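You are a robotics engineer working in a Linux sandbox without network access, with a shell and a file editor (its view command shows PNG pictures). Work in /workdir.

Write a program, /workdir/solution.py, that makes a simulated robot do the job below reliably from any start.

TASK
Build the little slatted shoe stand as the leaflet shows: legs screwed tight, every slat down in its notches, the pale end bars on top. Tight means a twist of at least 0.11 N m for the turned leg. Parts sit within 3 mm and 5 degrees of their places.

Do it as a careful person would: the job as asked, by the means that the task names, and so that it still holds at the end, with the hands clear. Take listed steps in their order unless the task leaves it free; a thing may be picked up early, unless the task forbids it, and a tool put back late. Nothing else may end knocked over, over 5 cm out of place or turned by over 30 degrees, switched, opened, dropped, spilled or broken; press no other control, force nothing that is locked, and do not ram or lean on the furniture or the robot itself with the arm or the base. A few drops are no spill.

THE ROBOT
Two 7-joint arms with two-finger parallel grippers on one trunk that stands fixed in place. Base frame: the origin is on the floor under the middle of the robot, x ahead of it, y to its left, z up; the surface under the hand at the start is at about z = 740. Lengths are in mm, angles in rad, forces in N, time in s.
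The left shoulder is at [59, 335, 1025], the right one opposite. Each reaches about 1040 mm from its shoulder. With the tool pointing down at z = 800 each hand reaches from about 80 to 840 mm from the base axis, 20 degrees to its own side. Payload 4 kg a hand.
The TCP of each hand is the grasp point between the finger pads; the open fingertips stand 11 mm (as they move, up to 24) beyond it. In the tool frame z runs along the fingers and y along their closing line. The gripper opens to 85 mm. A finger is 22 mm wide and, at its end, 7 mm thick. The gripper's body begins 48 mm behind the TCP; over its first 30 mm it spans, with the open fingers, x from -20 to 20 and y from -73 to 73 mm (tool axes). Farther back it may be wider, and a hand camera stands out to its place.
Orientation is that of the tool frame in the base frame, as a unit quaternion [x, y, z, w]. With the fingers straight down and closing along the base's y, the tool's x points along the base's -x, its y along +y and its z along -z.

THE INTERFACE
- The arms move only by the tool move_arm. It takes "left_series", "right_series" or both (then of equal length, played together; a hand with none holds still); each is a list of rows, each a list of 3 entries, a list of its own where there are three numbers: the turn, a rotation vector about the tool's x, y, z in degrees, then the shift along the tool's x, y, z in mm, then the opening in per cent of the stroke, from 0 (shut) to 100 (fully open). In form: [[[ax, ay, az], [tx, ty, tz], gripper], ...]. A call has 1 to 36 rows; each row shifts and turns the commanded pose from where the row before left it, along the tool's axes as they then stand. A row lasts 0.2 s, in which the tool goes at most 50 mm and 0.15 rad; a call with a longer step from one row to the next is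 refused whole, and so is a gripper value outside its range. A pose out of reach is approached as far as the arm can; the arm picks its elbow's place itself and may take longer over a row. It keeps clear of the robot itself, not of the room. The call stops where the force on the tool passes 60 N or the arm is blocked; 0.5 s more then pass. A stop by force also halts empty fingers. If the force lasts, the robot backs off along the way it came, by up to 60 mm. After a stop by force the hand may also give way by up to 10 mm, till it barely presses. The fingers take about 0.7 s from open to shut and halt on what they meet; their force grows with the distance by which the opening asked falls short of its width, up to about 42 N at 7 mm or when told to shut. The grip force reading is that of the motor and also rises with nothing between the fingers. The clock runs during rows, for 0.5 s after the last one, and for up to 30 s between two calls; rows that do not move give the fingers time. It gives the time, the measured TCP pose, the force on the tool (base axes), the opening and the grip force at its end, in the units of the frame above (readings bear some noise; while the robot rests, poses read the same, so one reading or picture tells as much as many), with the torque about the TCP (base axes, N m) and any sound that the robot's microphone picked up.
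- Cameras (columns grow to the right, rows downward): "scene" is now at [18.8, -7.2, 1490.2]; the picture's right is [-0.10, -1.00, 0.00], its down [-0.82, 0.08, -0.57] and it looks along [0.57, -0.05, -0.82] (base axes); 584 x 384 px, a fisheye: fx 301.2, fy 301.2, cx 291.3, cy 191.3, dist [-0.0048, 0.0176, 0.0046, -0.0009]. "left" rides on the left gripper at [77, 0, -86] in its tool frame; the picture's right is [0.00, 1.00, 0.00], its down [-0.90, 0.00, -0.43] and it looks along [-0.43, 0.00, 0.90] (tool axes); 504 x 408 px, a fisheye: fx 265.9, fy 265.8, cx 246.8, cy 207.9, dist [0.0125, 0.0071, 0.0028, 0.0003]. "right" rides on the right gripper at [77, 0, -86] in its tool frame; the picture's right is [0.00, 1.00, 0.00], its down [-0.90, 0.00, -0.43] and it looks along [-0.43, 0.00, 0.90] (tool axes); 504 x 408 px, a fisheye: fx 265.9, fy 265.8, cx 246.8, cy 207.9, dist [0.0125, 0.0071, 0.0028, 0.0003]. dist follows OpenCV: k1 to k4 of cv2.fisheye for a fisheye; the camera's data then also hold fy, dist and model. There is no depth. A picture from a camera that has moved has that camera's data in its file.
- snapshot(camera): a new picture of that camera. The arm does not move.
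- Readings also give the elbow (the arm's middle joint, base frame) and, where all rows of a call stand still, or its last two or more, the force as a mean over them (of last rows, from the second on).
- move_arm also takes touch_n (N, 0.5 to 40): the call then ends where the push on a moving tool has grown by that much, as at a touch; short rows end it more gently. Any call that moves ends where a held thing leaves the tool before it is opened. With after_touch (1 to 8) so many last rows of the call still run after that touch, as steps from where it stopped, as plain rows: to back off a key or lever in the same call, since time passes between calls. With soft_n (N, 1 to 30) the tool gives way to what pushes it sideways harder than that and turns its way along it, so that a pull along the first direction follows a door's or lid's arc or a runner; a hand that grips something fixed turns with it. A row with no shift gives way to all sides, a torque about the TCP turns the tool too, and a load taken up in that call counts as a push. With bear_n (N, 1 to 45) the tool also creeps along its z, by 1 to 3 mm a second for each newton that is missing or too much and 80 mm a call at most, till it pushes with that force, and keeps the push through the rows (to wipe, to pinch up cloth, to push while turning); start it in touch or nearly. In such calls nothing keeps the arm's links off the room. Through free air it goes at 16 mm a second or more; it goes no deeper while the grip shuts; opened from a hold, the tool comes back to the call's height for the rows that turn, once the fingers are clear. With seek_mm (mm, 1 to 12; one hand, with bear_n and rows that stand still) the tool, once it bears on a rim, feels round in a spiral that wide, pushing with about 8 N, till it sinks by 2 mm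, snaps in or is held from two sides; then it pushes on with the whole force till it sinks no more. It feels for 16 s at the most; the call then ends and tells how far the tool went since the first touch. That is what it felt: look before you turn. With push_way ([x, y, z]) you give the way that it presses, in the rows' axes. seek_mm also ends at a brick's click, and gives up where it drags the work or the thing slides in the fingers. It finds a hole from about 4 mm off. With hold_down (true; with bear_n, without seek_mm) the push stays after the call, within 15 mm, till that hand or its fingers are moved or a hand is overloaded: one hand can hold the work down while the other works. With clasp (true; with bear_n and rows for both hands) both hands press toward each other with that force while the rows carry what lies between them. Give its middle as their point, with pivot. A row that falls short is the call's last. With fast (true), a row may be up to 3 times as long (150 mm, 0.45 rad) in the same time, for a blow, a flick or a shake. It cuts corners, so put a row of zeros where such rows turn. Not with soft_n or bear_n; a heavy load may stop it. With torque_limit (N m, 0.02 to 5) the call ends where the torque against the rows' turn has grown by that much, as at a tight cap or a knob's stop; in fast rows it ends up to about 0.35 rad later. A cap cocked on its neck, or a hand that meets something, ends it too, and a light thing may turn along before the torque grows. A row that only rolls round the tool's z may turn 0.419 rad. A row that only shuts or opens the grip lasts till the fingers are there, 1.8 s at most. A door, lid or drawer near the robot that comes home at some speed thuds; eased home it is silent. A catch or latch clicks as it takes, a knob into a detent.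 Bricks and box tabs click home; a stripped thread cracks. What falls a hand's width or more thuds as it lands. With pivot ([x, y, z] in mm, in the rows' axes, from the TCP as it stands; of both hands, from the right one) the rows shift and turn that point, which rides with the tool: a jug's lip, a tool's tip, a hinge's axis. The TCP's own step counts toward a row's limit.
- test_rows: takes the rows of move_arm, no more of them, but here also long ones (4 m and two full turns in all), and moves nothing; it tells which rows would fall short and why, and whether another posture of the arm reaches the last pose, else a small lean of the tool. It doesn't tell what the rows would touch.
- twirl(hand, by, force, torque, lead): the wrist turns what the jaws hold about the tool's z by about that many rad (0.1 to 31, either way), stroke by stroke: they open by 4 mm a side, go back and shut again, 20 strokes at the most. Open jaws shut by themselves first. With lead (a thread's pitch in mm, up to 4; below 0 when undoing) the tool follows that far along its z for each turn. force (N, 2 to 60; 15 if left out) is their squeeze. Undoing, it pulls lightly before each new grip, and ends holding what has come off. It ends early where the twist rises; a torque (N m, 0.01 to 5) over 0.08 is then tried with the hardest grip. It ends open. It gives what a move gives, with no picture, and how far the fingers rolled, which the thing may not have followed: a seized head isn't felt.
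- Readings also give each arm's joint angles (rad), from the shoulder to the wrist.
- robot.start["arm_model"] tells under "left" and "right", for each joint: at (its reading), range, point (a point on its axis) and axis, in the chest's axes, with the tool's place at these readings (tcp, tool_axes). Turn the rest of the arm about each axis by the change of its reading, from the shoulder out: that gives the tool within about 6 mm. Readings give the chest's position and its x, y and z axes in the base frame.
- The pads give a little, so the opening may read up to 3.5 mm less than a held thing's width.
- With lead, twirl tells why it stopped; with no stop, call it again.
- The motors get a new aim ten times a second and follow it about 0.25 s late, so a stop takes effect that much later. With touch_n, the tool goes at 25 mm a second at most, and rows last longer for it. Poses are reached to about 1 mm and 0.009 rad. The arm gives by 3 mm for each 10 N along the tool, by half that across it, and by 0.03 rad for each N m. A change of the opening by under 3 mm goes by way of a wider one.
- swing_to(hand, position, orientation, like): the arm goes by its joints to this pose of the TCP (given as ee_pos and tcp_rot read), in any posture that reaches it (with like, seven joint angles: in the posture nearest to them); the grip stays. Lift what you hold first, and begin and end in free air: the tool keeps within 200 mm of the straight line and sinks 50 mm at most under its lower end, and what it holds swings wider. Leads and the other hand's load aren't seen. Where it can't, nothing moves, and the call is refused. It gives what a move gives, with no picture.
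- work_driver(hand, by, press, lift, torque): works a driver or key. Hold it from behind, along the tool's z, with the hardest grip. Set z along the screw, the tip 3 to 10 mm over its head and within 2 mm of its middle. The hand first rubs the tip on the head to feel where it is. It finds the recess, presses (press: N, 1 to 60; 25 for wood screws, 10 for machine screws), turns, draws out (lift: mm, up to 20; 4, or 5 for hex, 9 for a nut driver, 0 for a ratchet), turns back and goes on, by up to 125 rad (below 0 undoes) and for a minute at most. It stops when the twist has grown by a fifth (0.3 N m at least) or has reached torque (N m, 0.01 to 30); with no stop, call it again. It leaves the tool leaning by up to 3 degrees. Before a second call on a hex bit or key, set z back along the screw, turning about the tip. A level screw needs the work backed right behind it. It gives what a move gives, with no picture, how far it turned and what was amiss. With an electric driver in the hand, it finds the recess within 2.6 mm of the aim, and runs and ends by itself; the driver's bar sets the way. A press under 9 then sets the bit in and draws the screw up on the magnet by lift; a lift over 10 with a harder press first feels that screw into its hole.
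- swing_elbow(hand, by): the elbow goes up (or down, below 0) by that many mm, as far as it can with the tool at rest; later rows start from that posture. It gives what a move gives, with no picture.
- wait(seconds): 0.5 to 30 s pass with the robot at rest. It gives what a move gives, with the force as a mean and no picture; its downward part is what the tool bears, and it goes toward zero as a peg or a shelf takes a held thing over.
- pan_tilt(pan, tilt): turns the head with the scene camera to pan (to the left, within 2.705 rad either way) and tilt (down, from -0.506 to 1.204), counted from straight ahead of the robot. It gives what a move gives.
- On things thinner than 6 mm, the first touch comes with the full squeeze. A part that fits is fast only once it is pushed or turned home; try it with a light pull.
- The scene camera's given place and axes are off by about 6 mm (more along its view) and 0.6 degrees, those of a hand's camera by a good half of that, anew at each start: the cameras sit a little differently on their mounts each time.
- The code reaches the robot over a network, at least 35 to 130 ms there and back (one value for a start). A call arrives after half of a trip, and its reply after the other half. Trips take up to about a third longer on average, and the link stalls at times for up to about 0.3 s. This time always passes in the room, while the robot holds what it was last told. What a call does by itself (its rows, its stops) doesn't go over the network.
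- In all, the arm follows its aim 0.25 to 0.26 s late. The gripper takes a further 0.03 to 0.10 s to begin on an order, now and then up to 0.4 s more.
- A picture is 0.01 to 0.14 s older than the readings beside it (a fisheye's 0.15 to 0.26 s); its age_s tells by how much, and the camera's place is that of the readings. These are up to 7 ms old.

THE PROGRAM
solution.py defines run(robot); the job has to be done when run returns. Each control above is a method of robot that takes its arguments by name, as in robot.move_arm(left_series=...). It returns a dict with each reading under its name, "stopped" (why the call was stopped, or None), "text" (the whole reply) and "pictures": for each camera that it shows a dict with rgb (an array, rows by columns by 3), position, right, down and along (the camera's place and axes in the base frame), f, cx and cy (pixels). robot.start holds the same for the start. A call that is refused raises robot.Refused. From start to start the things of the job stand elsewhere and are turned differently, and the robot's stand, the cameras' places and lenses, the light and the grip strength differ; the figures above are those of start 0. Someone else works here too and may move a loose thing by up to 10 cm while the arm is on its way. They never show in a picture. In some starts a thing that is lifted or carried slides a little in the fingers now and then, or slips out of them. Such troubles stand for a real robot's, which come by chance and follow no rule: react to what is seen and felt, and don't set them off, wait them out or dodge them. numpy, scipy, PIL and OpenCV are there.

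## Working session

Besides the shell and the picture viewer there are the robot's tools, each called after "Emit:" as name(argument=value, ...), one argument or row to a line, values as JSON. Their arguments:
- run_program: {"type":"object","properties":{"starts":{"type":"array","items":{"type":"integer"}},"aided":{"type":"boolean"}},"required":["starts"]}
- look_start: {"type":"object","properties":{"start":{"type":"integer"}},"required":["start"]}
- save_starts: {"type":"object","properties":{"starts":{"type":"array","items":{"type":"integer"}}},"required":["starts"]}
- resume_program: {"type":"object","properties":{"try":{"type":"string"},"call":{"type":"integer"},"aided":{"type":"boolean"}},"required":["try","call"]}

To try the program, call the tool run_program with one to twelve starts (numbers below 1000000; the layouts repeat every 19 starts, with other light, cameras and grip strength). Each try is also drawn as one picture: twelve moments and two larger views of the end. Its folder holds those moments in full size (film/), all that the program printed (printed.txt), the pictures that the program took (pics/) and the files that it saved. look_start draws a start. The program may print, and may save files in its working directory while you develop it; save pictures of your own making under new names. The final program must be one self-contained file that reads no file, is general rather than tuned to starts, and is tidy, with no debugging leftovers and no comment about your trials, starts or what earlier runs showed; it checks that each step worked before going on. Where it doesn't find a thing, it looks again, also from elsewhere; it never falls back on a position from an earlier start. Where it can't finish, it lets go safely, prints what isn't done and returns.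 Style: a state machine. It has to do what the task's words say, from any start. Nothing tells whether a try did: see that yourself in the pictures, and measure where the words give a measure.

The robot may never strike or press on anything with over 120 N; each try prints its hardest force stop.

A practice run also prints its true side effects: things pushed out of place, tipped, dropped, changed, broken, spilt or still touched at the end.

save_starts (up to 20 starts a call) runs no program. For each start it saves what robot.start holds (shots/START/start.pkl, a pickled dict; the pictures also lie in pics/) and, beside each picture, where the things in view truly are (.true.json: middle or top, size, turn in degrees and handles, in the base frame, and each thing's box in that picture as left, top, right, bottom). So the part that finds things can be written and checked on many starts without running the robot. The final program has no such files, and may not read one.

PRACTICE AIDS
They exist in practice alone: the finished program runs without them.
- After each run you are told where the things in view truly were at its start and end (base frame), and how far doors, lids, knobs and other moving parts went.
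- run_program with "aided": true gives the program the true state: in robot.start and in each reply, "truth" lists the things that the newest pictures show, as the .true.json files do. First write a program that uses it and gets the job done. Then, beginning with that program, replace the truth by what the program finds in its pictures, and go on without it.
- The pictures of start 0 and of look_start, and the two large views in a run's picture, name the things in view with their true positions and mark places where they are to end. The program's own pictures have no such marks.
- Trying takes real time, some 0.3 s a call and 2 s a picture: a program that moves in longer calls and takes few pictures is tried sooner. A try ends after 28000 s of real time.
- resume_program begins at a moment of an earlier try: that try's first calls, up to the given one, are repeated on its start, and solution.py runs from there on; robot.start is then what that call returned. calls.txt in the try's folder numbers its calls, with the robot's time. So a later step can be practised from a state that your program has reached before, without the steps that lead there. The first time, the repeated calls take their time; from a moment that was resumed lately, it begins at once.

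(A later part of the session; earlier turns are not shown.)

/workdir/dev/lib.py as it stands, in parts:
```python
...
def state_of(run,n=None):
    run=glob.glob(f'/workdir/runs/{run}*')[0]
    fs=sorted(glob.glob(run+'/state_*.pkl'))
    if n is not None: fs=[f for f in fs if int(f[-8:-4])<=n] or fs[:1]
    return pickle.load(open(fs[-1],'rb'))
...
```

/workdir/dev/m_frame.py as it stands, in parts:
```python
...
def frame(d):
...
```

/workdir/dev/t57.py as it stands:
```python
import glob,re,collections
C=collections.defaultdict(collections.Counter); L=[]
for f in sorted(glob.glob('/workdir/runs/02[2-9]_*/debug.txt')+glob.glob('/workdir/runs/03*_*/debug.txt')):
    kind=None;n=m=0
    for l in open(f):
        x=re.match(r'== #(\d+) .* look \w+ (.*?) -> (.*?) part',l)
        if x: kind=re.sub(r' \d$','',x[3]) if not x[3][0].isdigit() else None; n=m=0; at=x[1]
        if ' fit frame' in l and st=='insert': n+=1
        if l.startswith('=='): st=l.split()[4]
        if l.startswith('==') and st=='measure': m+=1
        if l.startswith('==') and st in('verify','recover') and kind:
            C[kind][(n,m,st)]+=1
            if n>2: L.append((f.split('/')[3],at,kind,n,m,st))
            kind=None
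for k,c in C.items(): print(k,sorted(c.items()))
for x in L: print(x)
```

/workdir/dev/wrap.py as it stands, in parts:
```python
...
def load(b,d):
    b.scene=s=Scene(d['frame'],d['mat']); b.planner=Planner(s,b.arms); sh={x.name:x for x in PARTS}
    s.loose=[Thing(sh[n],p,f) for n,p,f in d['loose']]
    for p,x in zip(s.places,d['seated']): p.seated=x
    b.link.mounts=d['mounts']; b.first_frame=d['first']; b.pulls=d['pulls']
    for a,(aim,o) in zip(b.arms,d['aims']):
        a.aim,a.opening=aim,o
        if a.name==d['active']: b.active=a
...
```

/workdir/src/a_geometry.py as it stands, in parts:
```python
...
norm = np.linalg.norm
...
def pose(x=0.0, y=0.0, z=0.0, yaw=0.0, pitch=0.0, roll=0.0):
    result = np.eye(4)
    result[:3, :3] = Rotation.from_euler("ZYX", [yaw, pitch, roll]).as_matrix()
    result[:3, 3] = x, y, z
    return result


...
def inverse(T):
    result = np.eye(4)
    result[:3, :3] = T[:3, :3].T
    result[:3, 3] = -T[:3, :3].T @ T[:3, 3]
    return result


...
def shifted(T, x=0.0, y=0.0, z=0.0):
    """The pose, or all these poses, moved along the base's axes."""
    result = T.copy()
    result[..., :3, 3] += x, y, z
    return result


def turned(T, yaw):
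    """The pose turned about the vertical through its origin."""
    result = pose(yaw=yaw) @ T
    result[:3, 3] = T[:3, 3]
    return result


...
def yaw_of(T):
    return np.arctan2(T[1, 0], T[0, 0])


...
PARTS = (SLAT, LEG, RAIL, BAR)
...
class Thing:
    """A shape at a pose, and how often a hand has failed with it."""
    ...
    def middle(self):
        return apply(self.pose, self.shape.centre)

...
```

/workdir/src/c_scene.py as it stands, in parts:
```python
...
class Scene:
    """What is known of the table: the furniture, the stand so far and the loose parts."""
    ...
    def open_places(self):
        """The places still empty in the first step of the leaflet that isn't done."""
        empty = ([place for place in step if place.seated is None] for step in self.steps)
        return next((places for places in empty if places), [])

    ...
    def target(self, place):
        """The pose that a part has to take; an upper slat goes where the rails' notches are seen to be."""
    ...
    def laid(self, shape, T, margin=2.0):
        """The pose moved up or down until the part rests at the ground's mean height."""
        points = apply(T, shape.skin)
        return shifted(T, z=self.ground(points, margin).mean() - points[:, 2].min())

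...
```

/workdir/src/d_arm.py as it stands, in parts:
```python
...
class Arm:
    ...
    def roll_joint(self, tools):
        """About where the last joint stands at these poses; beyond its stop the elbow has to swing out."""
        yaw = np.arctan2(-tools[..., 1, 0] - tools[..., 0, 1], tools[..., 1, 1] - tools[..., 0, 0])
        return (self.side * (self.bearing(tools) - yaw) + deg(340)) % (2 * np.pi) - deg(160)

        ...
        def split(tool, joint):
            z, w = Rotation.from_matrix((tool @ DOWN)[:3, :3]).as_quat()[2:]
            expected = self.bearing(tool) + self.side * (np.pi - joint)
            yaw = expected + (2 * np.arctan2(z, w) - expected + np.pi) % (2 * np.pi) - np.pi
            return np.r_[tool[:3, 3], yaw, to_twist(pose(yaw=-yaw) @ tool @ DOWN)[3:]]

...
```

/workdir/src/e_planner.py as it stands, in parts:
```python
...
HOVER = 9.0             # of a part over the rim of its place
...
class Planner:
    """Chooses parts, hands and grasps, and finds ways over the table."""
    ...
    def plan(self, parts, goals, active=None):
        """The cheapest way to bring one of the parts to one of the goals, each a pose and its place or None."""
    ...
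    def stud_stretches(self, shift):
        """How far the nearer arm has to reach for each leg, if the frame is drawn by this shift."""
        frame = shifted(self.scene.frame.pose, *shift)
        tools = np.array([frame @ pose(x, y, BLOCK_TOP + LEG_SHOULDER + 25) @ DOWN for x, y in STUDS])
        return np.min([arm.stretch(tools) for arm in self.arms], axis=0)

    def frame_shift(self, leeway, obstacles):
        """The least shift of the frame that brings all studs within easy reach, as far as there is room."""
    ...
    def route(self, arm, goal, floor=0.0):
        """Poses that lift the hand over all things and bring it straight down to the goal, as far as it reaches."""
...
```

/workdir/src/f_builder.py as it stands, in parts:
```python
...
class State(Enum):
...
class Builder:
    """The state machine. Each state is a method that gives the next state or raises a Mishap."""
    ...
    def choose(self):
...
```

Emit:
run_program(
  starts=[203,204,205,206,207,208,209,210,211,212,213,214],
  aided=true,
)

```text
start 203: the program ran to its end; ended at 1470 s after 534 calls; force stops 0; side effects: none; picture: runs/030_start203/film.png
truly, at the start (base frame, mm): notched rail middle [491.0, -269.0, 760.0], turned 0.0 degrees; pale end bar middle [571.0, -142.0, 755.0], turned 0.0 degrees; notched rail middle [529.0, -401.0, 757.0], turned 9.0 degrees; pale end bar middle [571.0, -204.0, 755.0], turned 0.0 degrees; slat middle [372.0, 536.0, 756.0], turned -30.0 degrees; slat middle [513.0, 522.0, 756.0], turned 96.0 degrees; slat middle [400.0, 368.0, 756.0], turned 37.0 degrees; slat middle [350.0, 258.0, 756.0], turned 93.0 degrees; slat middle [388.0, 204.0, 756.0], turned -90.0 degrees; slat middle [388.0, 138.0, 756.0], turned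 -90.0 degrees; slat middle [388.0, 72.0, 756.0], turned -90.0 degrees; slat middle [388.0, 6.0, 756.0], turned -90.0 degrees; slat middle [388.0, -60.0, 756.0], turned -90.0 degrees; slat middle [388.0, -126.0, 756.0], turned -90.0 degrees; slat middle [394.0, -328.0, 756.0], turned 89.0 degrees; turned leg middle [498.0, 370.0, 828.0], turned -5.0 degrees
truly, at the end (base frame, mm): notched rail middle [508.0, 79.0, 918.0], turned -90.0 degrees; pale end bar middle [569.0, 228.0, 936.0], turned -180.0 degrees; notched rail middle [629.0, 79.0, 918.0], turned 90.0 degrees; pale end bar middle [567.0, -71.0, 936.0], turned 0.0 degrees; slat middle [568.0, 144.0, 931.0], turned -90.0 degrees; slat middle [569.0, 189.0, 931.0], turned 90.0 degrees; slat middle [568.0, 178.0, 789.0], turned 90.0 degrees; slat middle [568.0, 129.0, 789.0], turned 90.0 degrees; slat middle [567.0, 100.0, 931.0], turned -90.0 degrees; slat middle [569.0, 57.0, 931.0], turned -90.0 degrees; slat middle [569.0, 79.0, 789.0], turned -90.0 degrees; slat middle [568.0, 29.0, 789.0], turned -90.0 degrees; slat middle [568.0, -21.0, 789.0], turned -90.0 degrees; slat middle [568.0, -32.0, 931.0], turned -90.0 degrees; slat middle [569.0, 13.0, 931.0], turned 90.0 degrees; turned leg middle [628.0, -72.0, 869.0], turned -92.0 degrees
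[   131 s] grasp: the fingers met something on the way down
[  1208 s] drawing one slat into the open
[  1470 s] the shoe stand is built

start 204: the program ran to its end; ended at 1409 s after 492 calls; force stops 0; side effects: none; picture: runs/030_start204/film.png
truly, at the start (base frame, mm): notched rail middle [567.0, -407.0, 760.0], turned 2.0 degrees; pale end bar middle [571.0, -292.0, 755.0], turned 0.0 degrees; notched rail middle [491.0, -484.0, 760.0], turned 0.0 degrees; pale end bar middle [571.0, -354.0, 755.0], turned 0.0 degrees; slat middle [388.0, 318.0, 756.0], turned -90.0 degrees; slat middle [575.0, 380.0, 756.0], turned -114.0 degrees; slat middle [389.0, 76.0, 756.0], turned -86.0 degrees; slat middle [388.0, 120.0, 756.0], turned -90.0 degrees; slat middle [504.0, 242.0, 756.0], turned -171.0 degrees; slat middle [347.0, -20.0, 756.0], turned -99.0 degrees; slat middle [388.0, -78.0, 756.0], turned -90.0 degrees; slat middle [388.0, -144.0, 756.0], turned -90.0 degrees; slat middle [388.0, -210.0, 756.0], turned -90.0 degrees; slat middle [388.0, -276.0, 756.0], turned -90.0 degrees; slat middle [487.0, -525.0, 756.0], turned 90.0 degrees; turned leg middle [442.0, 387.0, 828.0], turned -91.0 degrees
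truly, at the end (base frame, mm): notched rail middle [619.0, -66.0, 918.0], turned 87.0 degrees; pale end bar middle [565.0, 87.0, 936.0], turned 178.0 degrees; notched rail middle [498.0, -60.0, 918.0], turned -93.0 degrees; pale end bar middle [550.0, -212.0, 936.0], turned -3.0 degrees; slat middle [563.0, 47.0, 931.0], turned -93.0 degrees; slat middle [558.0, -84.0, 931.0], turned -93.0 degrees; slat middle [559.0, -41.0, 931.0], turned -93.0 degrees; slat middle [561.0, 3.0, 931.0], turned -93.0 degrees; slat middle [563.0, 37.0, 789.0], turned 87.0 degrees; slat middle [561.0, -14.0, 789.0], turned -93.0 degrees; slat middle [559.0, -63.0, 789.0], turned -93.0 degrees; slat middle [556.0, -113.0, 789.0], turned -93.0 degrees; slat middle [554.0, -163.0, 789.0], turned -93.0 degrees; slat middle [553.0, -173.0, 931.0], turned -93.0 degrees; slat middle [554.0, -129.0, 931.0], turned 87.0 degrees; turned leg middle [506.0, 90.0, 869.0], turned -120.0 degrees
[  1409 s] the shoe stand is built

start 205: the program ran to its end; ended at 1447 s after 529 calls; force stops 0; side effects: none; picture: runs/030_start205/film.png
truly, at the start (base frame, mm): notched rail middle [441.0, -319.0, 760.0], turned 0.0 degrees; pale end bar middle [521.0, -192.0, 755.0], turned 0.0 degrees; notched rail middle [451.0, -472.0, 757.0], turned -158.0 degrees; pale end bar middle [535.0, -243.0, 755.0], turned 2.0 degrees; slat middle [502.0, 506.0, 755.0], turned -179.0 degrees; slat middle [326.0, 533.0, 747.0], turned -96.0 degrees; slat middle [352.0, 325.0, 756.0], turned -156.0 degrees; slat middle [237.0, 62.0, 752.0], turned 180.0 degrees; slat middle [342.0, 168.0, 756.0], turned 60.0 degrees; slat middle [338.0, 88.0, 756.0], turned -90.0 degrees; slat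 middle [338.0, 22.0, 756.0], turned -90.0 degrees; slat middle [338.0, -44.0, 756.0], turned -90.0 degrees; slat middle [338.0, -110.0, 756.0], turned -90.0 degrees; slat middle [338.0, -176.0, 756.0], turned -90.0 degrees; slat middle [298.0, -252.0, 756.0], turned -76.0 degrees; turned leg middle [579.0, 443.0, 828.0], turned -79.0 degrees
truly, at the end (base frame, mm): notched rail middle [450.0, 38.0, 918.0], turned -91.0 degrees; pale end bar middle [515.0, 186.0, 936.0], turned -1.0 degrees; notched rail middle [572.0, 35.0, 918.0], turned 89.0 degrees; pale end bar middle [508.0, -114.0, 936.0], turned -1.0 degrees; slat middle [513.0, 103.0, 931.0], turned 89.0 degrees; slat middle [511.0, 58.0, 931.0], turned -91.0 degrees; slat middle [514.0, 146.0, 931.0], turned -91.0 degrees; slat middle [512.0, 14.0, 931.0], turned -91.0 degrees; slat middle [513.0, 137.0, 789.0], turned 89.0 degrees; slat middle [512.0, 86.0, 789.0], turned -91.0 degrees; slat middle [512.0, 37.0, 789.0], turned -91.0 degrees; slat middle [510.0, -14.0, 789.0], turned -91.0 degrees; slat middle [509.0, -63.0, 789.0], turned -92.0 degrees; slat middle [508.0, -73.0, 931.0], turned -91.0 degrees; slat middle [509.0, -29.0, 931.0], turned -91.0 degrees; turned leg middle [448.0, -112.0, 869.0], turned -139.0 degrees
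[   173 s] insert: the slat slipped out of the left hand
[   978 s] grasp: the rail slipped out of the right hand
[  1446 s] the shoe stand is built

start 206: the program ran to its end; ended at 1555 s after 589 calls; force stops 0; side effects: none; picture: runs/030_start206/film.png
truly, at the start (base frame, mm): notched rail middle [591.0, -418.0, 760.0], turned 0.0 degrees; pale end bar middle [671.0, -292.0, 755.0], turned 0.0 degrees; notched rail middle [598.0, -559.0, 757.0], turned 164.0 degrees; pale end bar middle [671.0, -354.0, 755.0], turned 0.0 degrees; slat middle [586.0, 271.0, 756.0], turned -100.0 degrees; slat middle [694.0, 373.0, 756.0], turned 104.0 degrees; slat middle [492.0, 417.0, 753.0], turned -72.0 degrees; slat middle [488.0, 120.0, 756.0], turned -90.0 degrees; slat middle [488.0, 54.0, 756.0], turned -90.0 degrees; slat middle [488.0, -12.0, 756.0], turned -90.0 degrees; slat middle [488.0, -78.0, 756.0], turned -90.0 degrees; slat middle [488.0, -144.0, 756.0], turned -90.0 degrees; slat middle [488.0, -210.0, 756.0], turned -90.0 degrees; slat middle [488.0, -276.0, 756.0], turned -90.0 degrees; slat middle [488.0, -342.0, 756.0], turned -90.0 degrees; turned leg middle [466.0, 252.0, 828.0], turned -7.0 degrees
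truly, at the end (base frame, mm): notched rail middle [569.0, -52.0, 918.0], turned -90.0 degrees; pale end bar middle [630.0, 98.0, 936.0], turned 0.0 degrees; notched rail middle [691.0, -51.0, 918.0], turned 90.0 degrees; pale end bar middle [631.0, -202.0, 936.0], turned 0.0 degrees; slat middle [631.0, 15.0, 931.0], turned -90.0 degrees; slat middle [630.0, -29.0, 931.0], turned 90.0 degrees; slat middle [630.0, -73.0, 931.0], turned -90.0 degrees; slat middle [629.0, 59.0, 931.0], turned -90.0 degrees; slat middle [629.0, 47.0, 789.0], turned -90.0 degrees; slat middle [630.0, -2.0, 789.0], turned -90.0 degrees; slat middle [630.0, -52.0, 789.0], turned -90.0 degrees; slat middle [630.0, -102.0, 789.0], turned -90.0 degrees; slat middle [631.0, -152.0, 789.0], turned -90.0 degrees; slat middle [631.0, -162.0, 931.0], turned -90.0 degrees; slat middle [629.0, -117.0, 931.0], turned -90.0 degrees; turned leg middle [569.0, 97.0, 869.0], turned -5.0 degrees
[   361 s] drawing the frame by [-36.  12.] mm
[   977 s] grasp: the rail slipped out of the right hand
[  1326 s] grasp: the slat slipped out of the left hand
[  1555 s] the shoe stand is built

start 207: the program ran to its end; ended at 1793 s after 703 calls; force stops 0; side effects: none; picture: runs/030_start207/film.png
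truly, at the start (base frame, mm): notched rail middle [591.0, -319.0, 760.0], turned 0.0 degrees; pale end bar middle [671.0, -192.0, 755.0], turned 0.0 degrees; notched rail middle [622.0, -438.0, 759.0], turned -175.0 degrees; pale end bar middle [717.0, -246.0, 755.0], turned -8.0 degrees; slat middle [702.0, 465.0, 756.0], turned -158.0 degrees; slat middle [490.0, 390.0, 756.0], turned -19.0 degrees; slat middle [564.0, 471.0, 756.0], turned -1.0 degrees; slat middle [424.0, 363.0, 756.0], turned -175.0 degrees; slat middle [488.0, 154.0, 756.0], turned -90.0 degrees; slat middle [488.0, 88.0, 756.0], turned -90.0 degrees; slat middle [488.0, 22.0, 756.0], turned -90.0 degrees; slat middle [488.0, -44.0, 756.0], turned -90.0 degrees; slat middle [488.0, -110.0, 756.0], turned -90.0 degrees; slat middle [488.0, -176.0, 756.0], turned -90.0 degrees; slat middle [488.0, -242.0, 756.0], turned -90.0 degrees; turned leg middle [805.0, 311.0, 828.0], turned 175.0 degrees
truly, at the end (base frame, mm): notched rail middle [583.0, 26.0, 918.0], turned -91.0 degrees; pale end bar middle [646.0, 175.0, 936.0], turned 179.0 degrees; notched rail middle [704.0, 25.0, 918.0], turned 89.0 degrees; pale end bar middle [641.0, -124.0, 936.0], turned -1.0 degrees; slat middle [643.0, 4.0, 931.0], turned -91.0 degrees; slat middle [646.0, 136.0, 931.0], turned -91.0 degrees; slat middle [645.0, 47.0, 931.0], turned -91.0 degrees; slat middle [644.0, 92.0, 931.0], turned 89.0 degrees; slat middle [645.0, 124.0, 789.0], turned -91.0 degrees; slat middle [645.0, 75.0, 789.0], turned -91.0 degrees; slat middle [643.0, 25.0, 789.0], turned -91.0 degrees; slat middle [643.0, -25.0, 789.0], turned -91.0 degrees; slat middle [641.0, -75.0, 789.0], turned -91.0 degrees; slat middle [644.0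, -41.0, 931.0], turned -91.0 degrees; slat middle [642.0, -85.0, 931.0], turned -91.0 degrees; turned leg middle [586.0, 176.0, 869.0], turned 177.0 degrees
[   355 s] drawing the frame by [-28.  -8.] mm
[   846 s] set_down: the leg slipped out of the left hand
[   954 s] insert: the leg has slid too far in the fingers
[  1220 s] look: the rail isn't where it was
[  1793 s] the shoe stand is built

start 208: the program ran to its end; ended at 1580 s after 592 calls; force stops 0; side effects: none; picture: runs/030_start208/film.png
truly, at the start (base frame, mm): notched rail middle [556.0, -394.0, 760.0], turned -7.0 degrees; pale end bar middle [621.0, -242.0, 755.0], turned 0.0 degrees; notched rail middle [551.0, -493.0, 757.0], turned -3.0 degrees; pale end bar middle [621.0, -304.0, 755.0], turned 0.0 degrees; slat middle [438.0, 368.0, 756.0], turned -90.0 degrees; slat middle [415.0, 300.0, 756.0], turned 90.0 degrees; slat middle [438.0, 236.0, 756.0], turned -90.0 degrees; slat middle [438.0, 170.0, 756.0], turned -90.0 degrees; slat middle [438.0, 104.0, 756.0], turned -90.0 degrees; slat middle [438.0, 38.0, 756.0], turned -90.0 degrees; slat middle [438.0, -28.0, 756.0], turned -90.0 degrees; slat middle [438.0, -94.0, 756.0], turned -90.0 degrees; slat middle [438.0, -160.0, 756.0], turned -90.0 degrees; slat middle [438.0, -226.0, 756.0], turned -90.0 degrees; slat middle [438.0, -292.0, 756.0], turned -90.0 degrees; turned leg middle [719.0, 349.0, 828.0], turned -80.0 degrees
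truly, at the end (base frame, mm): notched rail middle [554.0, -22.0, 918.0], turned -90.0 degrees; pale end bar middle [615.0, 127.0, 936.0], turned 0.0 degrees; notched rail middle [675.0, -22.0, 918.0], turned 90.0 degrees; pale end bar middle [614.0, -172.0, 936.0], turned 0.0 degrees; slat middle [614.0, -43.0, 931.0], turned -90.0 degrees; slat middle [616.0, 0.0, 931.0], turned 90.0 degrees; slat middle [614.0, 44.0, 931.0], turned -90.0 degrees; slat middle [614.0, 88.0, 931.0], turned -91.0 degrees; slat middle [615.0, 77.0, 789.0], turned -90.0 degrees; slat middle [615.0, 28.0, 789.0], turned -90.0 degrees; slat middle [615.0, -23.0, 789.0], turned -90.0 degrees; slat middle [615.0, -72.0, 789.0], turned -90.0 degrees; slat middle [614.0, -122.0, 789.0], turned -90.0 degrees; slat middle [613.0, -131.0, 931.0], turned -90.0 degrees; slat middle [614.0, -88.0, 931.0], turned -90.0 degrees; turned leg middle [674.0, -173.0, 869.0], turned -139.0 degrees
[  1462 s] grasp: the fingers met something on the way down
[  1580 s] the shoe stand is built

start 209: the program ran to its end; ended at 1440 s after 540 calls; force stops 0; side effects: none; picture: runs/030_start209/film.png
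truly, at the start (base frame, mm): notched rail middle [541.0, -368.0, 760.0], turned 0.0 degrees; pale end bar middle [621.0, -242.0, 755.0], turned 0.0 degrees; notched rail middle [546.0, -516.0, 758.0], turned 31.0 degrees; pale end bar middle [703.0, -310.0, 755.0], turned -4.0 degrees; slat middle [438.0, 368.0, 756.0], turned -90.0 degrees; slat middle [446.0, 292.0, 756.0], turned 88.0 degrees; slat middle [478.0, 466.0, 753.0], turned -89.0 degrees; slat middle [455.0, 186.0, 756.0], turned -73.0 degrees; slat middle [438.0, 104.0, 756.0], turned -90.0 degrees; slat middle [438.0, 38.0, 756.0], turned -90.0 degrees; slat middle [438.0, -28.0, 756.0], turned -90.0 degrees; slat middle [438.0, -94.0, 756.0], turned -90.0 degrees; slat middle [438.0, -160.0, 756.0], turned -90.0 degrees; slat middle [438.0, -226.0, 756.0], turned -90.0 degrees; slat middle [438.0, -292.0, 756.0], turned -90.0 degrees; turned leg middle [567.0, 388.0, 828.0], turned -150.0 degrees
truly, at the end (base frame, mm): notched rail middle [554.0, -9.0, 918.0], turned -91.0 degrees; pale end bar middle [616.0, 139.0, 936.0], turned -1.0 degrees; notched rail middle [675.0, -10.0, 918.0], turned 89.0 degrees; pale end bar middle [613.0, -160.0, 936.0], turned -1.0 degrees; slat middle [613.0, 13.0, 931.0], turned -91.0 degrees; slat middle [615.0, 56.0, 931.0], turned 89.0 degrees; slat middle [613.0, -31.0, 931.0], turned -91.0 degrees; slat middle [616.0, 101.0, 931.0], turned -91.0 degrees; slat middle [616.0, 89.0, 789.0], turned -91.0 degrees; slat middle [615.0, 39.0, 789.0], turned -91.0 degrees; slat middle [614.0, -11.0, 789.0], turned -91.0 degrees; slat middle [614.0, -60.0, 789.0], turned -91.0 degrees; slat middle [614.0, -110.0, 789.0], turned -91.0 degrees; slat middle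 [613.0, -120.0, 931.0], turned -91.0 degrees; slat middle [614.0, -75.0, 931.0], turned -91.0 degrees; turned leg middle [556.0, 140.0, 869.0], turned -180.0 degrees
[  1440 s] the shoe stand is built

start 210: the program ran to its end; ended at 1561 s after 601 calls; force stops 0; side effects: none; picture: runs/030_start210/film.png
truly, at the start (base frame, mm): notched rail middle [441.0, -269.0, 760.0], turned 0.0 degrees; pale end bar middle [521.0, -142.0, 755.0], turned 0.0 degrees; notched rail middle [446.0, -417.0, 758.0], turned -31.0 degrees; pale end bar middle [521.0, -204.0, 755.0], turned 0.0 degrees; slat middle [263.0, 504.0, 756.0], turned -4.0 degrees; slat middle [371.0, 402.0, 756.0], turned -103.0 degrees; slat middle [630.0, 440.0, 756.0], turned 179.0 degrees; slat middle [473.0, 599.0, 747.0], turned -113.0 degrees; slat middle [338.0, 204.0, 756.0], turned -90.0 degrees; slat middle [338.0, 138.0, 756.0], turned -90.0 degrees; slat middle [338.0, 72.0, 756.0], turned -90.0 degrees; slat middle [338.0, 6.0, 756.0], turned -90.0 degrees; slat middle [338.0, -60.0, 756.0], turned -90.0 degrees; slat middle [303.0, -112.0, 756.0], turned -81.0 degrees; slat middle [338.0, -192.0, 756.0], turned -90.0 degrees; turned leg middle [338.0, 289.0, 828.0], turned 12.0 degrees
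truly, at the end (base frame, mm): notched rail middle [453.0, 79.0, 918.0], turned -91.0 degrees; pale end bar middle [517.0, 228.0, 936.0], turned -1.0 degrees; notched rail middle [575.0, 77.0, 918.0], turned 89.0 degrees; pale end bar middle [510.0, -70.0, 936.0], turned -1.0 degrees; slat middle [514.0, 100.0, 931.0], turned -91.0 degrees; slat middle [517.0, 144.0, 931.0], turned -91.0 degrees; slat middle [516.0, 179.0, 789.0], turned 89.0 degrees; slat middle [513.0, 56.0, 931.0], turned -91.0 degrees; slat middle [516.0, 188.0, 931.0], turned -91.0 degrees; slat middle [516.0, 129.0, 789.0], turned -91.0 degrees; slat middle [514.0, 29.0, 789.0], turned -91.0 degrees; slat middle [512.0, -21.0, 789.0], turned -91.0 degrees; slat middle [514.0, 13.0, 931.0], turned -91.0 degrees; slat middle [512.0, -32.0, 931.0], turned -91.0 degrees; slat middle [514.0, 79.0, 789.0], turned -91.0 degrees; turned leg middle [571.0, -72.0, 869.0], turned -12.0 degrees
[   635 s] insert: the leg has slid too far in the fingers
[  1067 s] grasp: the rail slipped out of the right hand
[  1561 s] the shoe stand is built

start 211: the program ran to its end; ended at 1456 s after 546 calls; force stops 0; side effects: none; picture: runs/030_start211/film.png
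truly, at the start (base frame, mm): notched rail middle [541.0, -419.0, 760.0], turned 0.0 degrees; pale end bar middle [621.0, -292.0, 755.0], turned 0.0 degrees; notched rail middle [524.0, -538.0, 759.0], turned -10.0 degrees; pale end bar middle [621.0, -354.0, 755.0], turned 0.0 degrees; slat middle [500.0, 359.0, 756.0], turned -55.0 degrees; slat middle [374.0, 293.0, 756.0], turned 161.0 degrees; slat middle [438.0, 186.0, 756.0], turned -90.0 degrees; slat middle [409.0, 125.0, 756.0], turned 110.0 degrees; slat middle [438.0, 54.0, 756.0], turned -90.0 degrees; slat middle [438.0, -12.0, 756.0], turned -90.0 degrees; slat middle [438.0, -78.0, 756.0], turned -90.0 degrees; slat middle [410.0, -132.0, 756.0], turned 103.0 degrees; slat middle [438.0, -210.0, 756.0], turned -90.0 degrees; slat middle [438.0, -276.0, 756.0], turned -90.0 degrees; slat middle [438.0, -342.0, 756.0], turned -90.0 degrees; turned leg middle [605.0, 364.0, 828.0], turned 27.0 degrees
truly, at the end (base frame, mm): notched rail middle [558.0, -66.0, 918.0], turned -90.0 degrees; pale end bar middle [618.0, 84.0, 936.0], turned 0.0 degrees; notched rail middle [679.0, -66.0, 918.0], turned 90.0 degrees; pale end bar middle [619.0, -215.0, 936.0], turned 0.0 degrees; slat middle [617.0, 45.0, 931.0], turned -90.0 degrees; slat middle [618.0, 0.0, 931.0], turned 90.0 degrees; slat middle [618.0, -15.0, 789.0], turned -90.0 degrees; slat middle [619.0, 35.0, 789.0], turned 90.0 degrees; slat middle [617.0, -87.0, 931.0], turned -90.0 degrees; slat middle [619.0, -43.0, 931.0], turned -90.0 degrees; slat middle [618.0, -65.0, 789.0], turned -90.0 degrees; slat middle [618.0, -115.0, 789.0], turned 90.0 degrees; slat middle [618.0, -165.0, 789.0], turned -90.0 degrees; slat middle [619.0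, -175.0, 931.0], turned -90.0 degrees; slat middle [618.0, -132.0, 931.0], turned -90.0 degrees; turned leg middle [558.0, 85.0, 869.0], turned -2.0 degrees
[   130 s] grasp: the fingers met something on the way down
[  1456 s] the shoe stand is built

start 212: the program ran to its end; ended at 1449 s after 536 calls; force stops 0; side effects: none; picture: runs/030_start212/film.png
truly, at the start (base frame, mm): notched rail middle [491.0, -369.0, 760.0], turned 0.0 degrees; pale end bar middle [571.0, -242.0, 755.0], turned 0.0 degrees; notched rail middle [507.0, -428.0, 760.0], turned -4.0 degrees; pale end bar middle [520.0, -530.0, 746.0], turned -11.0 degrees; slat middle [517.0, 346.0, 756.0], turned 94.0 degrees; slat middle [360.0, 338.0, 756.0], turned -77.0 degrees; slat middle [407.0, 255.0, 756.0], turned -85.0 degrees; slat middle [388.0, 170.0, 756.0], turned -90.0 degrees; slat middle [344.0, 121.0, 756.0], turned 89.0 degrees; slat middle [388.0, 38.0, 756.0], turned -90.0 degrees; slat middle [366.0, -30.0, 756.0], turned -67.0 degrees; slat middle [388.0, -94.0, 756.0], turned -90.0 degrees; slat middle [388.0, -160.0, 756.0], turned -90.0 degrees; slat middle [388.0, -226.0, 756.0], turned -90.0 degrees; slat middle [388.0, -292.0, 756.0], turned -90.0 degrees; turned leg middle [652.0, 367.0, 828.0], turned 178.0 degrees
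truly, at the end (base frame, mm): notched rail middle [507.0, -15.0, 918.0], turned -91.0 degrees; pale end bar middle [565.0, -167.0, 936.0], turned -1.0 degrees; notched rail middle [628.0, -17.0, 918.0], turned 89.0 degrees; pale end bar middle [570.0, 133.0, 936.0], turned -1.0 degrees; slat middle [569.0, 6.0, 931.0], turned 89.0 degrees; slat middle [565.0, -83.0, 931.0], turned -91.0 degrees; slat middle [569.0, 93.0, 931.0], turned -91.0 degrees; slat middle [569.0, 83.0, 789.0], turned -91.0 degrees; slat middle [569.0, 49.0, 931.0], turned 89.0 degrees; slat middle [568.0, 33.0, 789.0], turned -91.0 degrees; slat middle [566.0, -67.0, 789.0], turned -91.0 degrees; slat middle [566.0, -116.0, 789.0], turned -91.0 degrees; slat middle [568.0, -16.0, 789.0], turned -91.0 degrees; slat middle [567.0, -38.0, 931.0], turned -91.0 degrees; slat middle [565.0, -127.0, 931.0], turned -91.0 degrees; turned leg middle [510.0, 134.0, 869.0], turned 149.0 degrees
[   201 s] grasp: the fingers shut at 0 mm, not at 26 mm
[  1449 s] the shoe stand is built

start 213: the program ran to its end; ended at 1318 s after 468 calls; force stops 0; side effects: none; picture: runs/030_start213/film.png
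truly, at the start (base frame, mm): notched rail middle [441.0, -419.0, 760.0], turned 0.0 degrees; pale end bar middle [521.0, -292.0, 755.0], turned 0.0 degrees; notched rail middle [441.0, -484.0, 760.0], turned 0.0 degrees; pale end bar middle [521.0, -354.0, 755.0], turned 0.0 degrees; slat middle [349.0, 379.0, 756.0], turned 92.0 degrees; slat middle [338.0, 252.0, 756.0], turned -90.0 degrees; slat middle [324.0, 209.0, 756.0], turned 86.0 degrees; slat middle [338.0, 120.0, 756.0], turned -90.0 degrees; slat middle [351.0, 53.0, 756.0], turned -84.0 degrees; slat middle [338.0, -12.0, 756.0], turned -90.0 degrees; slat middle [338.0, -78.0, 756.0], turned -90.0 degrees; slat middle [338.0, -144.0, 756.0], turned -90.0 degrees; slat middle [338.0, -210.0, 756.0], turned -90.0 degrees; slat middle [338.0, -276.0, 756.0], turned -90.0 degrees; slat middle [338.0, -342.0, 756.0], turned -90.0 degrees; turned leg middle [458.0, 191.0, 828.0], turned 86.0 degrees
truly, at the end (base frame, mm): notched rail middle [573.0, -65.0, 918.0], turned 88.0 degrees; pale end bar middle [519.0, 87.0, 936.0], turned -2.0 degrees; notched rail middle [452.0, -60.0, 918.0], turned -92.0 degrees; pale end bar middle [507.0, -211.0, 936.0], turned -2.0 degrees; slat middle [518.0, 47.0, 931.0], turned 88.0 degrees; slat middle [514.0, 3.0, 931.0], turned -93.0 degrees; slat middle [514.0, -41.0, 931.0], turned 87.0 degrees; slat middle [512.0, -62.0, 789.0], turned -92.0 degrees; slat middle [516.0, 38.0, 789.0], turned -92.0 degrees; slat middle [514.0, -12.0, 789.0], turned -92.0 degrees; slat middle [511.0, -112.0, 789.0], turned -92.0 degrees; slat middle [509.0, -162.0, 789.0], turned -93.0 degrees; slat middle [511.0, -84.0, 931.0], turned -92.0 degrees; slat middle [509.0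, -173.0, 931.0], turned -92.0 degrees; slat middle [509.0, -128.0, 931.0], turned -92.0 degrees; turned leg middle [566.0, -214.0, 869.0], turned 58.0 degrees
[  1318 s] the shoe stand is built

start 214: the program ran to its end; ended at 1543 s after 588 calls; force stops 0; side effects: none; picture: runs/030_start214/film.png
truly, at the start (base frame, mm): notched rail middle [491.0, -369.0, 760.0], turned 0.0 degrees; pale end bar middle [571.0, -242.0, 755.0], turned 0.0 degrees; notched rail middle [491.0, -434.0, 760.0], turned 0.0 degrees; pale end bar middle [571.0, -304.0, 755.0], turned 0.0 degrees; slat middle [392.0, 461.0, 751.0], turned -90.0 degrees; slat middle [388.0, 302.0, 756.0], turned -90.0 degrees; slat middle [388.0, 236.0, 756.0], turned -90.0 degrees; slat middle [388.0, 170.0, 756.0], turned -90.0 degrees; slat middle [388.0, 104.0, 756.0], turned -90.0 degrees; slat middle [388.0, 38.0, 756.0], turned -90.0 degrees; slat middle [388.0, -28.0, 756.0], turned -90.0 degrees; slat middle [388.0, -94.0, 756.0], turned -90.0 degrees; slat middle [388.0, -160.0, 756.0], turned -90.0 degrees; slat middle [388.0, -226.0, 756.0], turned -90.0 degrees; slat middle [550.0, -521.0, 747.0], turned 96.0 degrees; turned leg middle [511.0, 268.0, 828.0], turned -19.0 degrees
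truly, at the end (base frame, mm): notched rail middle [509.0, -6.0, 918.0], turned -91.0 degrees; pale end bar middle [573.0, 142.0, 936.0], turned -1.0 degrees; notched rail middle [630.0, -9.0, 918.0], turned 89.0 degrees; pale end bar middle [565.0, -156.0, 936.0], turned -2.0 degrees; slat middle [569.0, -74.0, 931.0], turned -91.0 degrees; slat middle [571.0, 14.0, 931.0], turned -91.0 degrees; slat middle [572.0, 58.0, 931.0], turned -91.0 degrees; slat middle [571.0, 102.0, 931.0], turned -91.0 degrees; slat middle [572.0, 92.0, 789.0], turned -91.0 degrees; slat middle [571.0, 43.0, 789.0], turned -91.0 degrees; slat middle [568.0, -57.0, 789.0], turned -92.0 degrees; slat middle [570.0, -8.0, 789.0], turned -91.0 degrees; slat middle [567.0, -108.0, 789.0], turned -91.0 degrees; slat middle [568.0, -30.0, 931.0], turned -91.0 degrees; slat middle [566.0, -118.0, 931.0], turned 89.0 degrees; turned leg middle [513.0, 144.0, 869.0], turned 5.0 degrees
[   231 s] grasp: the slat slipped out of the left hand
[   412 s] insert: the leg has slid too far in the fingers
[   490 s] insert: the leg has slid too far in the fingers
[  1543 s] the shoe stand is built
```

```bash
cd /workdir/dev; cat > t60.py <<'E'
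from lib import *
for r in sorted(glob.glob('/workdir/runs/02[7-9]_*')+glob.glob('/workdir/runs/03*_*')):
    n=r.split('/')[-1]
    try: d=state_of(n)
    except Exception: continue
    m=(d['frame']-d['first'])[:2,3]
    if norm(m)>9: print(n,d['first'][:2,3],m,'%.1f'%norm(m),'yaw %.1f'%np.degrees(yaw_of(d['frame'])-yaw_of(d['first'])),d['pulls'])
E
OMP_NUM_THREADS=1 python t60.py; python t57.py | grep 030_; grep -c "" ../runs/030*/debug.txt | head -1; grep -h "insert: \|verify: \|inspect: \|survey: \|not in its place" ../runs/030*/debug.txt
```

```text
027_start181 [667.04 -16.98] [-22.26  13.03] 25.8 yaw -0.1 1
027_start185 [565.28 -65.97] [-0.73 14.7 ] 14.7 yaw -1.4 0
027_start187 [665.39 -66.26] [-37.36  12.64] 39.4 yaw -0.9 2
027_start188 [666.44  33.23] [-26.68  -9.39] 28.3 yaw -1.5 1
028_start192 [616.37 -66.49] [-2.6 11.6] 11.9 yaw -0.3 0
028_start193 [566.18 -16.22] [-1.21  9.4 ] 9.5 yaw 0.1 0
028_start194 [516.61 -65.97] [ 5.15 12.28] 13.3 yaw -1.0 0
029_start198 [665.96 -66.39] [-36.72  21.39] 42.5 yaw -2.4 1
029_start200 [666.4  -16.71] [-21.09  17.35] 27.3 yaw -0.3 1
030_start204 [566.22 -66.86] [-7.97  5.15] 9.5 yaw -2.7 0
030_start206 [665.38 -66.28] [-36.37  15.17] 39.4 yaw 0.2 1
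030_start207 [666.56  32.85] [-22.25  -7.41] 23.5 yaw -1.0 1
030_start214 [566.17 -17.05] [ 2.67 10.27] 10.6 yaw -1.4 0
('030_start204', '418', 'upper slat', 3, 1, 'verify')
('030_start205', '155', 'lower slat', 3, 1, 'verify')
('030_start207', '600', 'upper slat', 3, 1, 'verify')
('030_start208', '163', 'lower slat', 3, 1, 'verify')
('030_start208', '469', 'upper slat', 3, 1, 'verify')
('030_start210', '294', 'leg', 7, 2, 'verify')
('030_start211', '472', 'upper slat', 3, 1, 'verify')
../runs/030_start203/debug.txt:449
>> #76 insert: the slat slipped out of the left hand
>> #351 insert: the leg has slid too far in the fingers
>> #230 insert: the leg has slid too far in the fingers
>> #204 insert: the leg has slid too far in the fingers
>> #245 insert: the leg has slid too far in the fingers
```

```bash
cd /workdir/dev; cat t11.py; cat t10.py 2>/dev/null | head -40; ls *.pkl | head -30
```

```text
from lib import *
import lib
# offline: plan the whole job on the detected scenes
class FakeRobot:
    Refused=Exception
    def __init__(s,start): s.start=start
for i in map(int,sys.argv[1:]):
    rs=[r for r in sorted(glob.glob(f'/workdir/runs/0[1-9][0-9]_start*')) if int(r.split('start')[1])%19==i and glob.glob(r+'/state_*') and len(pickle.load(open(sorted(glob.glob(r+'/state_*'))[0],'rb'))['loose'])==19 and not r.endswith('024_start24')]
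    if rs:
        d=pickle.load(open(sorted(glob.glob(rs[-1]+'/state_*'))[0],'rb')); F,M,L=d['frame'],d['mat'],[(n,p) for n,p,_ in d['loose']]
    else:
        try: F,m=pickle.load(open(f'cal{i}.pkl','rb')); M,L=pickle.load(open(f'sc{i}.pkl','rb')); F[2,3]=787
        except FileNotFoundError: print('start',i,'none'); continue
    b=Builder(FakeRobot(pickle.load(open(f'/workdir/shots/{i}/start.pkl','rb'))))
    b.scene=s=Scene(F,M); b.planner=Planner(s,b.arms); sh={x.name:x for x in PARTS}; s.loose=[Thing(sh[n],p) for n,p in L]; b.first_frame=F.copy()
    print('start',i)
    for k in range(40):
        t0=time.time(); st=b.choose(); dt=time.time()-t0
        if st is State.MAKE_ROOM: sh_=b.frame_shift(s.loose); print('  shift',sh_,'wanted',b.frame_shift(()),b.planner.frame_grasp()[0].name,b.planner.frame_grasp()[1][0,3],b.planner.stud_stretches(sh_)); s.frame.pose=shifted(s.frame.pose,*sh_); b.pulls+=1; continue
        if st is not State.LOOK: print(st); break
        p=b.plan; a=p.arm; b.active=a; pick=p.part.pose@p.grasp; put=turned(p.target,p.turn)@p.grasp
        a.aim=shifted(pick,z=30); a.held=Thing(p.part.shape,inverse(p.grasp)); s.loose.remove(p.part); a.opening=0
        b.link.readings[a.name+'_joint angles']=[0]*6+[a.roll_joint(a.aim)]; b.link.readings[a.name+'_width']=26
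        t0=time.time()
        try: r=b.planner.route(a,shifted(put,z=HOVER+(p.place.depth if p.place else 0))); rs='n%d zmax %.0f'%(len(r),max(x[2,3] for x in r))
        except Mishap as e: rs='NO ROUTE'
        print('  %-5s %-13s from %4.0f %4.0f g %s op %2.0f st %3.0f %3.0f q7 %4.0f %4.0f %s  %.1fs %.1fs'%(a.name,p.place.name if p.place else '@%.0f,%.0f'%tuple(p.target[:2,3]),*p.part.pose[:2,3],ps(p.grasp@DOWN),p.opening,a.stretch(pick),a.stretch(put),np.degrees(a.roll_joint(pick)),np.degrees(a.roll_joint(put)),rs,dt,time.time()-t0))
        a.held=None
        if p.place: p.place.seated=p.place.pose
        else: s.loose.append(Thing(p.part.shape,s.laid(p.part.shape,pose(*p.target[:3,3],yaw_of(p.target)))))
from lib import *
log=pickle.load(open('/workdir/runs/006_start0/log.pkl','rb')); pic=[r for n,k,r in log if n=='snapshot'][1]['pictures']['right']
def tool(x,y,z,yaw,lean=0,roll=0): return pose(x,y,z,deg(yaw))@pose(pitch=np.pi)@pose(pitch=deg(lean),roll=deg(roll))
def fake(T):
    p=dict(pic); R=T[:3,:3]; p.update(position=apply(T,(77,0,-86)),right=R@[0,1,0],down=R@[-.902,0,-.431],along=R@[-.431,0,.902]); return View(p,'x',np.eye(4),MP,T,85)
ims=[]
for name,P in dict(old=[(-155,430,0),(15,430,0),(15,170,0),(-155,170,0)],new=[(-150,170,0),(15,170,0),(50,330,90),(30,440,180),(-150,470,180)],new2=[(-150,170,0),(15,170,0),(60,300,90),(-130,330,90),(10,480,180),(-170,400,200)]).items():
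    V=[fake(tool(617+x,s*y,1000,s*a)) for s in(1,-1) for x,y,a in P]
    sc=Scene(pose(617,0,786,np.pi/2),pose(627,0,749,np.pi/2)); ch=sc.chart(4.); M=[v.shadow(sc.things()) for v in V]
    ims.append(np.hstack([cv2.applyColorMap((np.minimum((~np.isnan(ch.layers(V,M,'red',z))).sum(0),4)*60).astype(np.uint8),cv2.COLORMAP_VIRIDIS)[::-1,::-1,::-1] for z in (755,830)]))
save('m.png',zoom(np.vstack(ims),1.5))
cal0.pkl
cal007.pkl
cal11.pkl
cal14.pkl
cal15.pkl
cal5.pkl
cal8.pkl
ins.pkl
sc0.pkl
sc11.pkl
sc14.pkl
sc15.pkl
sc5.pkl
sc8.pkl
x0.pkl
```

```bash
cd /workdir/dev; cat > t61.py <<'E'
from lib import *
class FakeRobot:
    Refused=Exception
    def __init__(s,start): s.start=start
def scene(i):
    rs=[r for r in sorted(glob.glob('/workdir/runs/0[2-9][0-9]_start*')) if int(r.split('start')[1])%19==i and glob.glob(r+'/state_*') and not r.endswith('024_start24')]
    for r in rs[::-1]:
        d=pickle.load(open(sorted(glob.glob(r+'/state_*'))[0],'rb'))
        if len(d['loose'])==19: return d['frame'],d['mat'],[(n,p) for n,p,_ in d['loose']]
def sim(i,xy,verbose=False):
    F,M,L=scene(i); sh_=np.array(xy)-F[:2,3] if xy else (0,0)
    F,M,L=shifted(F,*sh_),shifted(M,*sh_),[(n,shifted(p,*sh_)) for n,p in L]
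    b=Builder(FakeRobot(pickle.load(open(f'/workdir/shots/{i}/start.pkl','rb')))); b.say=lambda t:None
    b.scene=s=Scene(F,M); b.planner=Planner(s,b.arms); sh={x.name:x for x in PARTS}; s.loose=[Thing(sh[n],p) for n,p in L]; b.first_frame=F.copy()
    notes=[]
    for k in range(50):
        st=b.choose()
        if st is State.MAKE_ROOM: x=b.frame_shift(s.loose); notes.append('pull %s st %.0f'%(x,b.planner.stud_stretches(x).max())); s.frame.pose=shifted(s.frame.pose,*x); b.pulls+=1; continue
        if st is State.DRAG: notes.append('drag '+b.plan.part.shape.name); b.plan.part.pose=shifted(b.plan.part.pose,*b.plan.shift); b.drags+=1; continue
        if st is not State.LOOK: break
        p=b.plan; a=p.arm; b.active=a; pick=p.part.pose@p.grasp; put=turned(p.target,p.turn)@p.grasp
        a.aim=shifted(pick,z=30); a.held=Thing(p.part.shape,inverse(p.grasp)); s.loose.remove(p.part); a.opening=0
        b.link.readings[a.name+'_joint angles']=[0]*6+[a.roll_joint(a.aim)]; b.link.readings[a.name+'_width']=26
        try: b.planner.route(a,shifted(put,z=HOVER+(p.place.depth if p.place else 0)))
        except Mishap as e: notes.append('NO ROUTE '+(p.place.name if p.place else 'relay'))
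        a.held=None
        if p.place: p.place.seated=p.place.pose
        else: s.loose.append(Thing(p.part.shape,s.laid(p.part.shape,pose(*p.target[:3,3],yaw_of(p.target)))))
    ok=st is State.INSPECT
    print(i,xy or F[:2,3].round(),'ok' if ok else 'FAIL %s %s'%([p.name for p in s.open_places()],[t.middle.round() for t in s.loose if t.shape is s.open_places()[0].shape]),k,notes,flush=True)
if __name__=='__main__':
    if sys.argv[1]=='list':
        print([tuple(scene(i)[0][:2,3].round().astype(int).tolist()) for i in range(19)])
    else:
        for i in range(19): sim(i,(float(sys.argv[1]),float(sys.argv[2])))
E
export OMP_NUM_THREADS=1; python t61.py list; (timeout 560 python t61.py 666 83 > /tmp/s1.txt 2>&1 &) ; timeout 560 python t61.py 666 -66 > /tmp/s2.txt 2>&1; sleep 5; cat /tmp/s1.txt /tmp/s2.txt
```

```text
[(615, -17), (517, 83), (617, -67), (566, -17), (516, -68), (566, -17), (566, 84), (565, 82), (666, -66), (516, -17), (666, -17), (516, -68), (566, 83), (567, 83), (566, -67), (515, 33), (665, -66), (667, 33), (616, -17)]
0 (666.0, 83.0) ok 24 ['pull [-40.  -8.] st 712']
1 (666.0, 83.0) ok 24 ['pull [-40.  -8.] st 708']
2 (666.0, 83.0) ok 24 ['pull [-40.  -8.] st 714']
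3 (666.0, 83.0) ok 24 ['pull [-40.  -8.] st 712']
4 (666.0, 83.0) ok 22 ['pull [-40.  -8.] st 714']
5 (666.0, 83.0) ok 24 ['pull [-40.  -8.] st 711']
6 (666.0, 83.0) ok 22 ['pull [-40.  -8.] st 708']
7 (666.0, 83.0) ok 23 ['pull [-40.  -8.] st 710']
8 (666.0, 83.0) ok 22 ['pull [-40.  -8.] st 712']
9 (666.0, 83.0) ok 23 ['pull [-40.  -8.] st 712']
10 (666.0, 83.0) ok 23 ['pull [-40.  -8.] st 712']
11 (666.0, 83.0) ok 25 ['pull [-40.  -8.] st 713']
12 (666.0, 83.0) ok 25 ['pull [-40.  -8.] st 710']
13 (666.0, 83.0) ok 23 ['pull [-40.  -8.] st 710']
14 (666.0, 83.0) ok 23 ['pull [-40.  -8.] st 712']
15 (666.0, 83.0) ok 23 ['pull [-40.  -8.] st 710']
0 (666.0, -66.0) ok 24 ['pull [-36.  16.] st 708']
1 (666.0, -66.0) ok 25 ['pull [-32.  20.] st 708', 'drag slat']
2 (666.0, -66.0) ok 23 ['pull [-36.  12.] st 707']
3 (666.0, -66.0) ok 25 ['pull [-36.  16.] st 707']
4 (666.0, -66.0) ok 24 ['pull [-40.   8.] st 708']
5 (666.0, -66.0) ok 25 ['pull [-36.  16.] st 708']
6 (666.0, -66.0) ok 24 ['pull [-32.  16.] st 707']
7 (666.0, -66.0) ok 24 ['pull [-32.  16.] st 707']
8 (666.0, -66.0) ok 23 ['pull [-36.  16.] st 707']
9 (666.0, -66.0) ok 24 ['pull [-40.   8.] st 709']
10 (666.0, -66.0) ok 23 ['pull [-40.   8.] st 708']
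11 (666.0, -66.0) ok 24 ['pull [-40.   8.] st 708']
12 (666.0, -66.0) ok 25 ['pull [-32.  16.] st 708']
13 (666.0, -66.0) ok 23 ['pull [-40.   8.] st 709']
14 (666.0, -66.0) ok 25 ['pull [-36.  16.] st 707']
15 (666.0, -66.0) ok 23 ['pull [-40.   8.] st 708']
16 (666.0, -66.0) ok 24 ['pull [-40.   8.] st 708']
17 (666.0, -66.0) ok 24 ['pull [-36.  12.] st 708']
18 (666.0, -66.0) ok 24 ['pull [-36.  16.] st 707']
```

```bash
cd /workdir/dev; tail -3 /tmp/s1.txt; export OMP_NUM_THREADS=1; (timeout 560 python t61.py 516 83 > /tmp/s3.txt 2>&1 &) ; timeout 560 python t61.py 516 -66 > /tmp/s4.txt 2>&1; sleep 20; wc -l /tmp/s3.txt /tmp/s4.txt; grep -hv "ok [0-9]* \[\]" /tmp/s3.txt /tmp/s4.txt
```

```text
16 (666.0, 83.0) ok 23 ['pull [-40.  -8.] st 714']
17 (666.0, 83.0) ok 25 ['pull [-40.  -8.] st 711']
18 (666.0, 83.0) ok 23 ['pull [-40.  -8.] st 712']
 19 /tmp/s3.txt
 19 /tmp/s4.txt
 38 total
```

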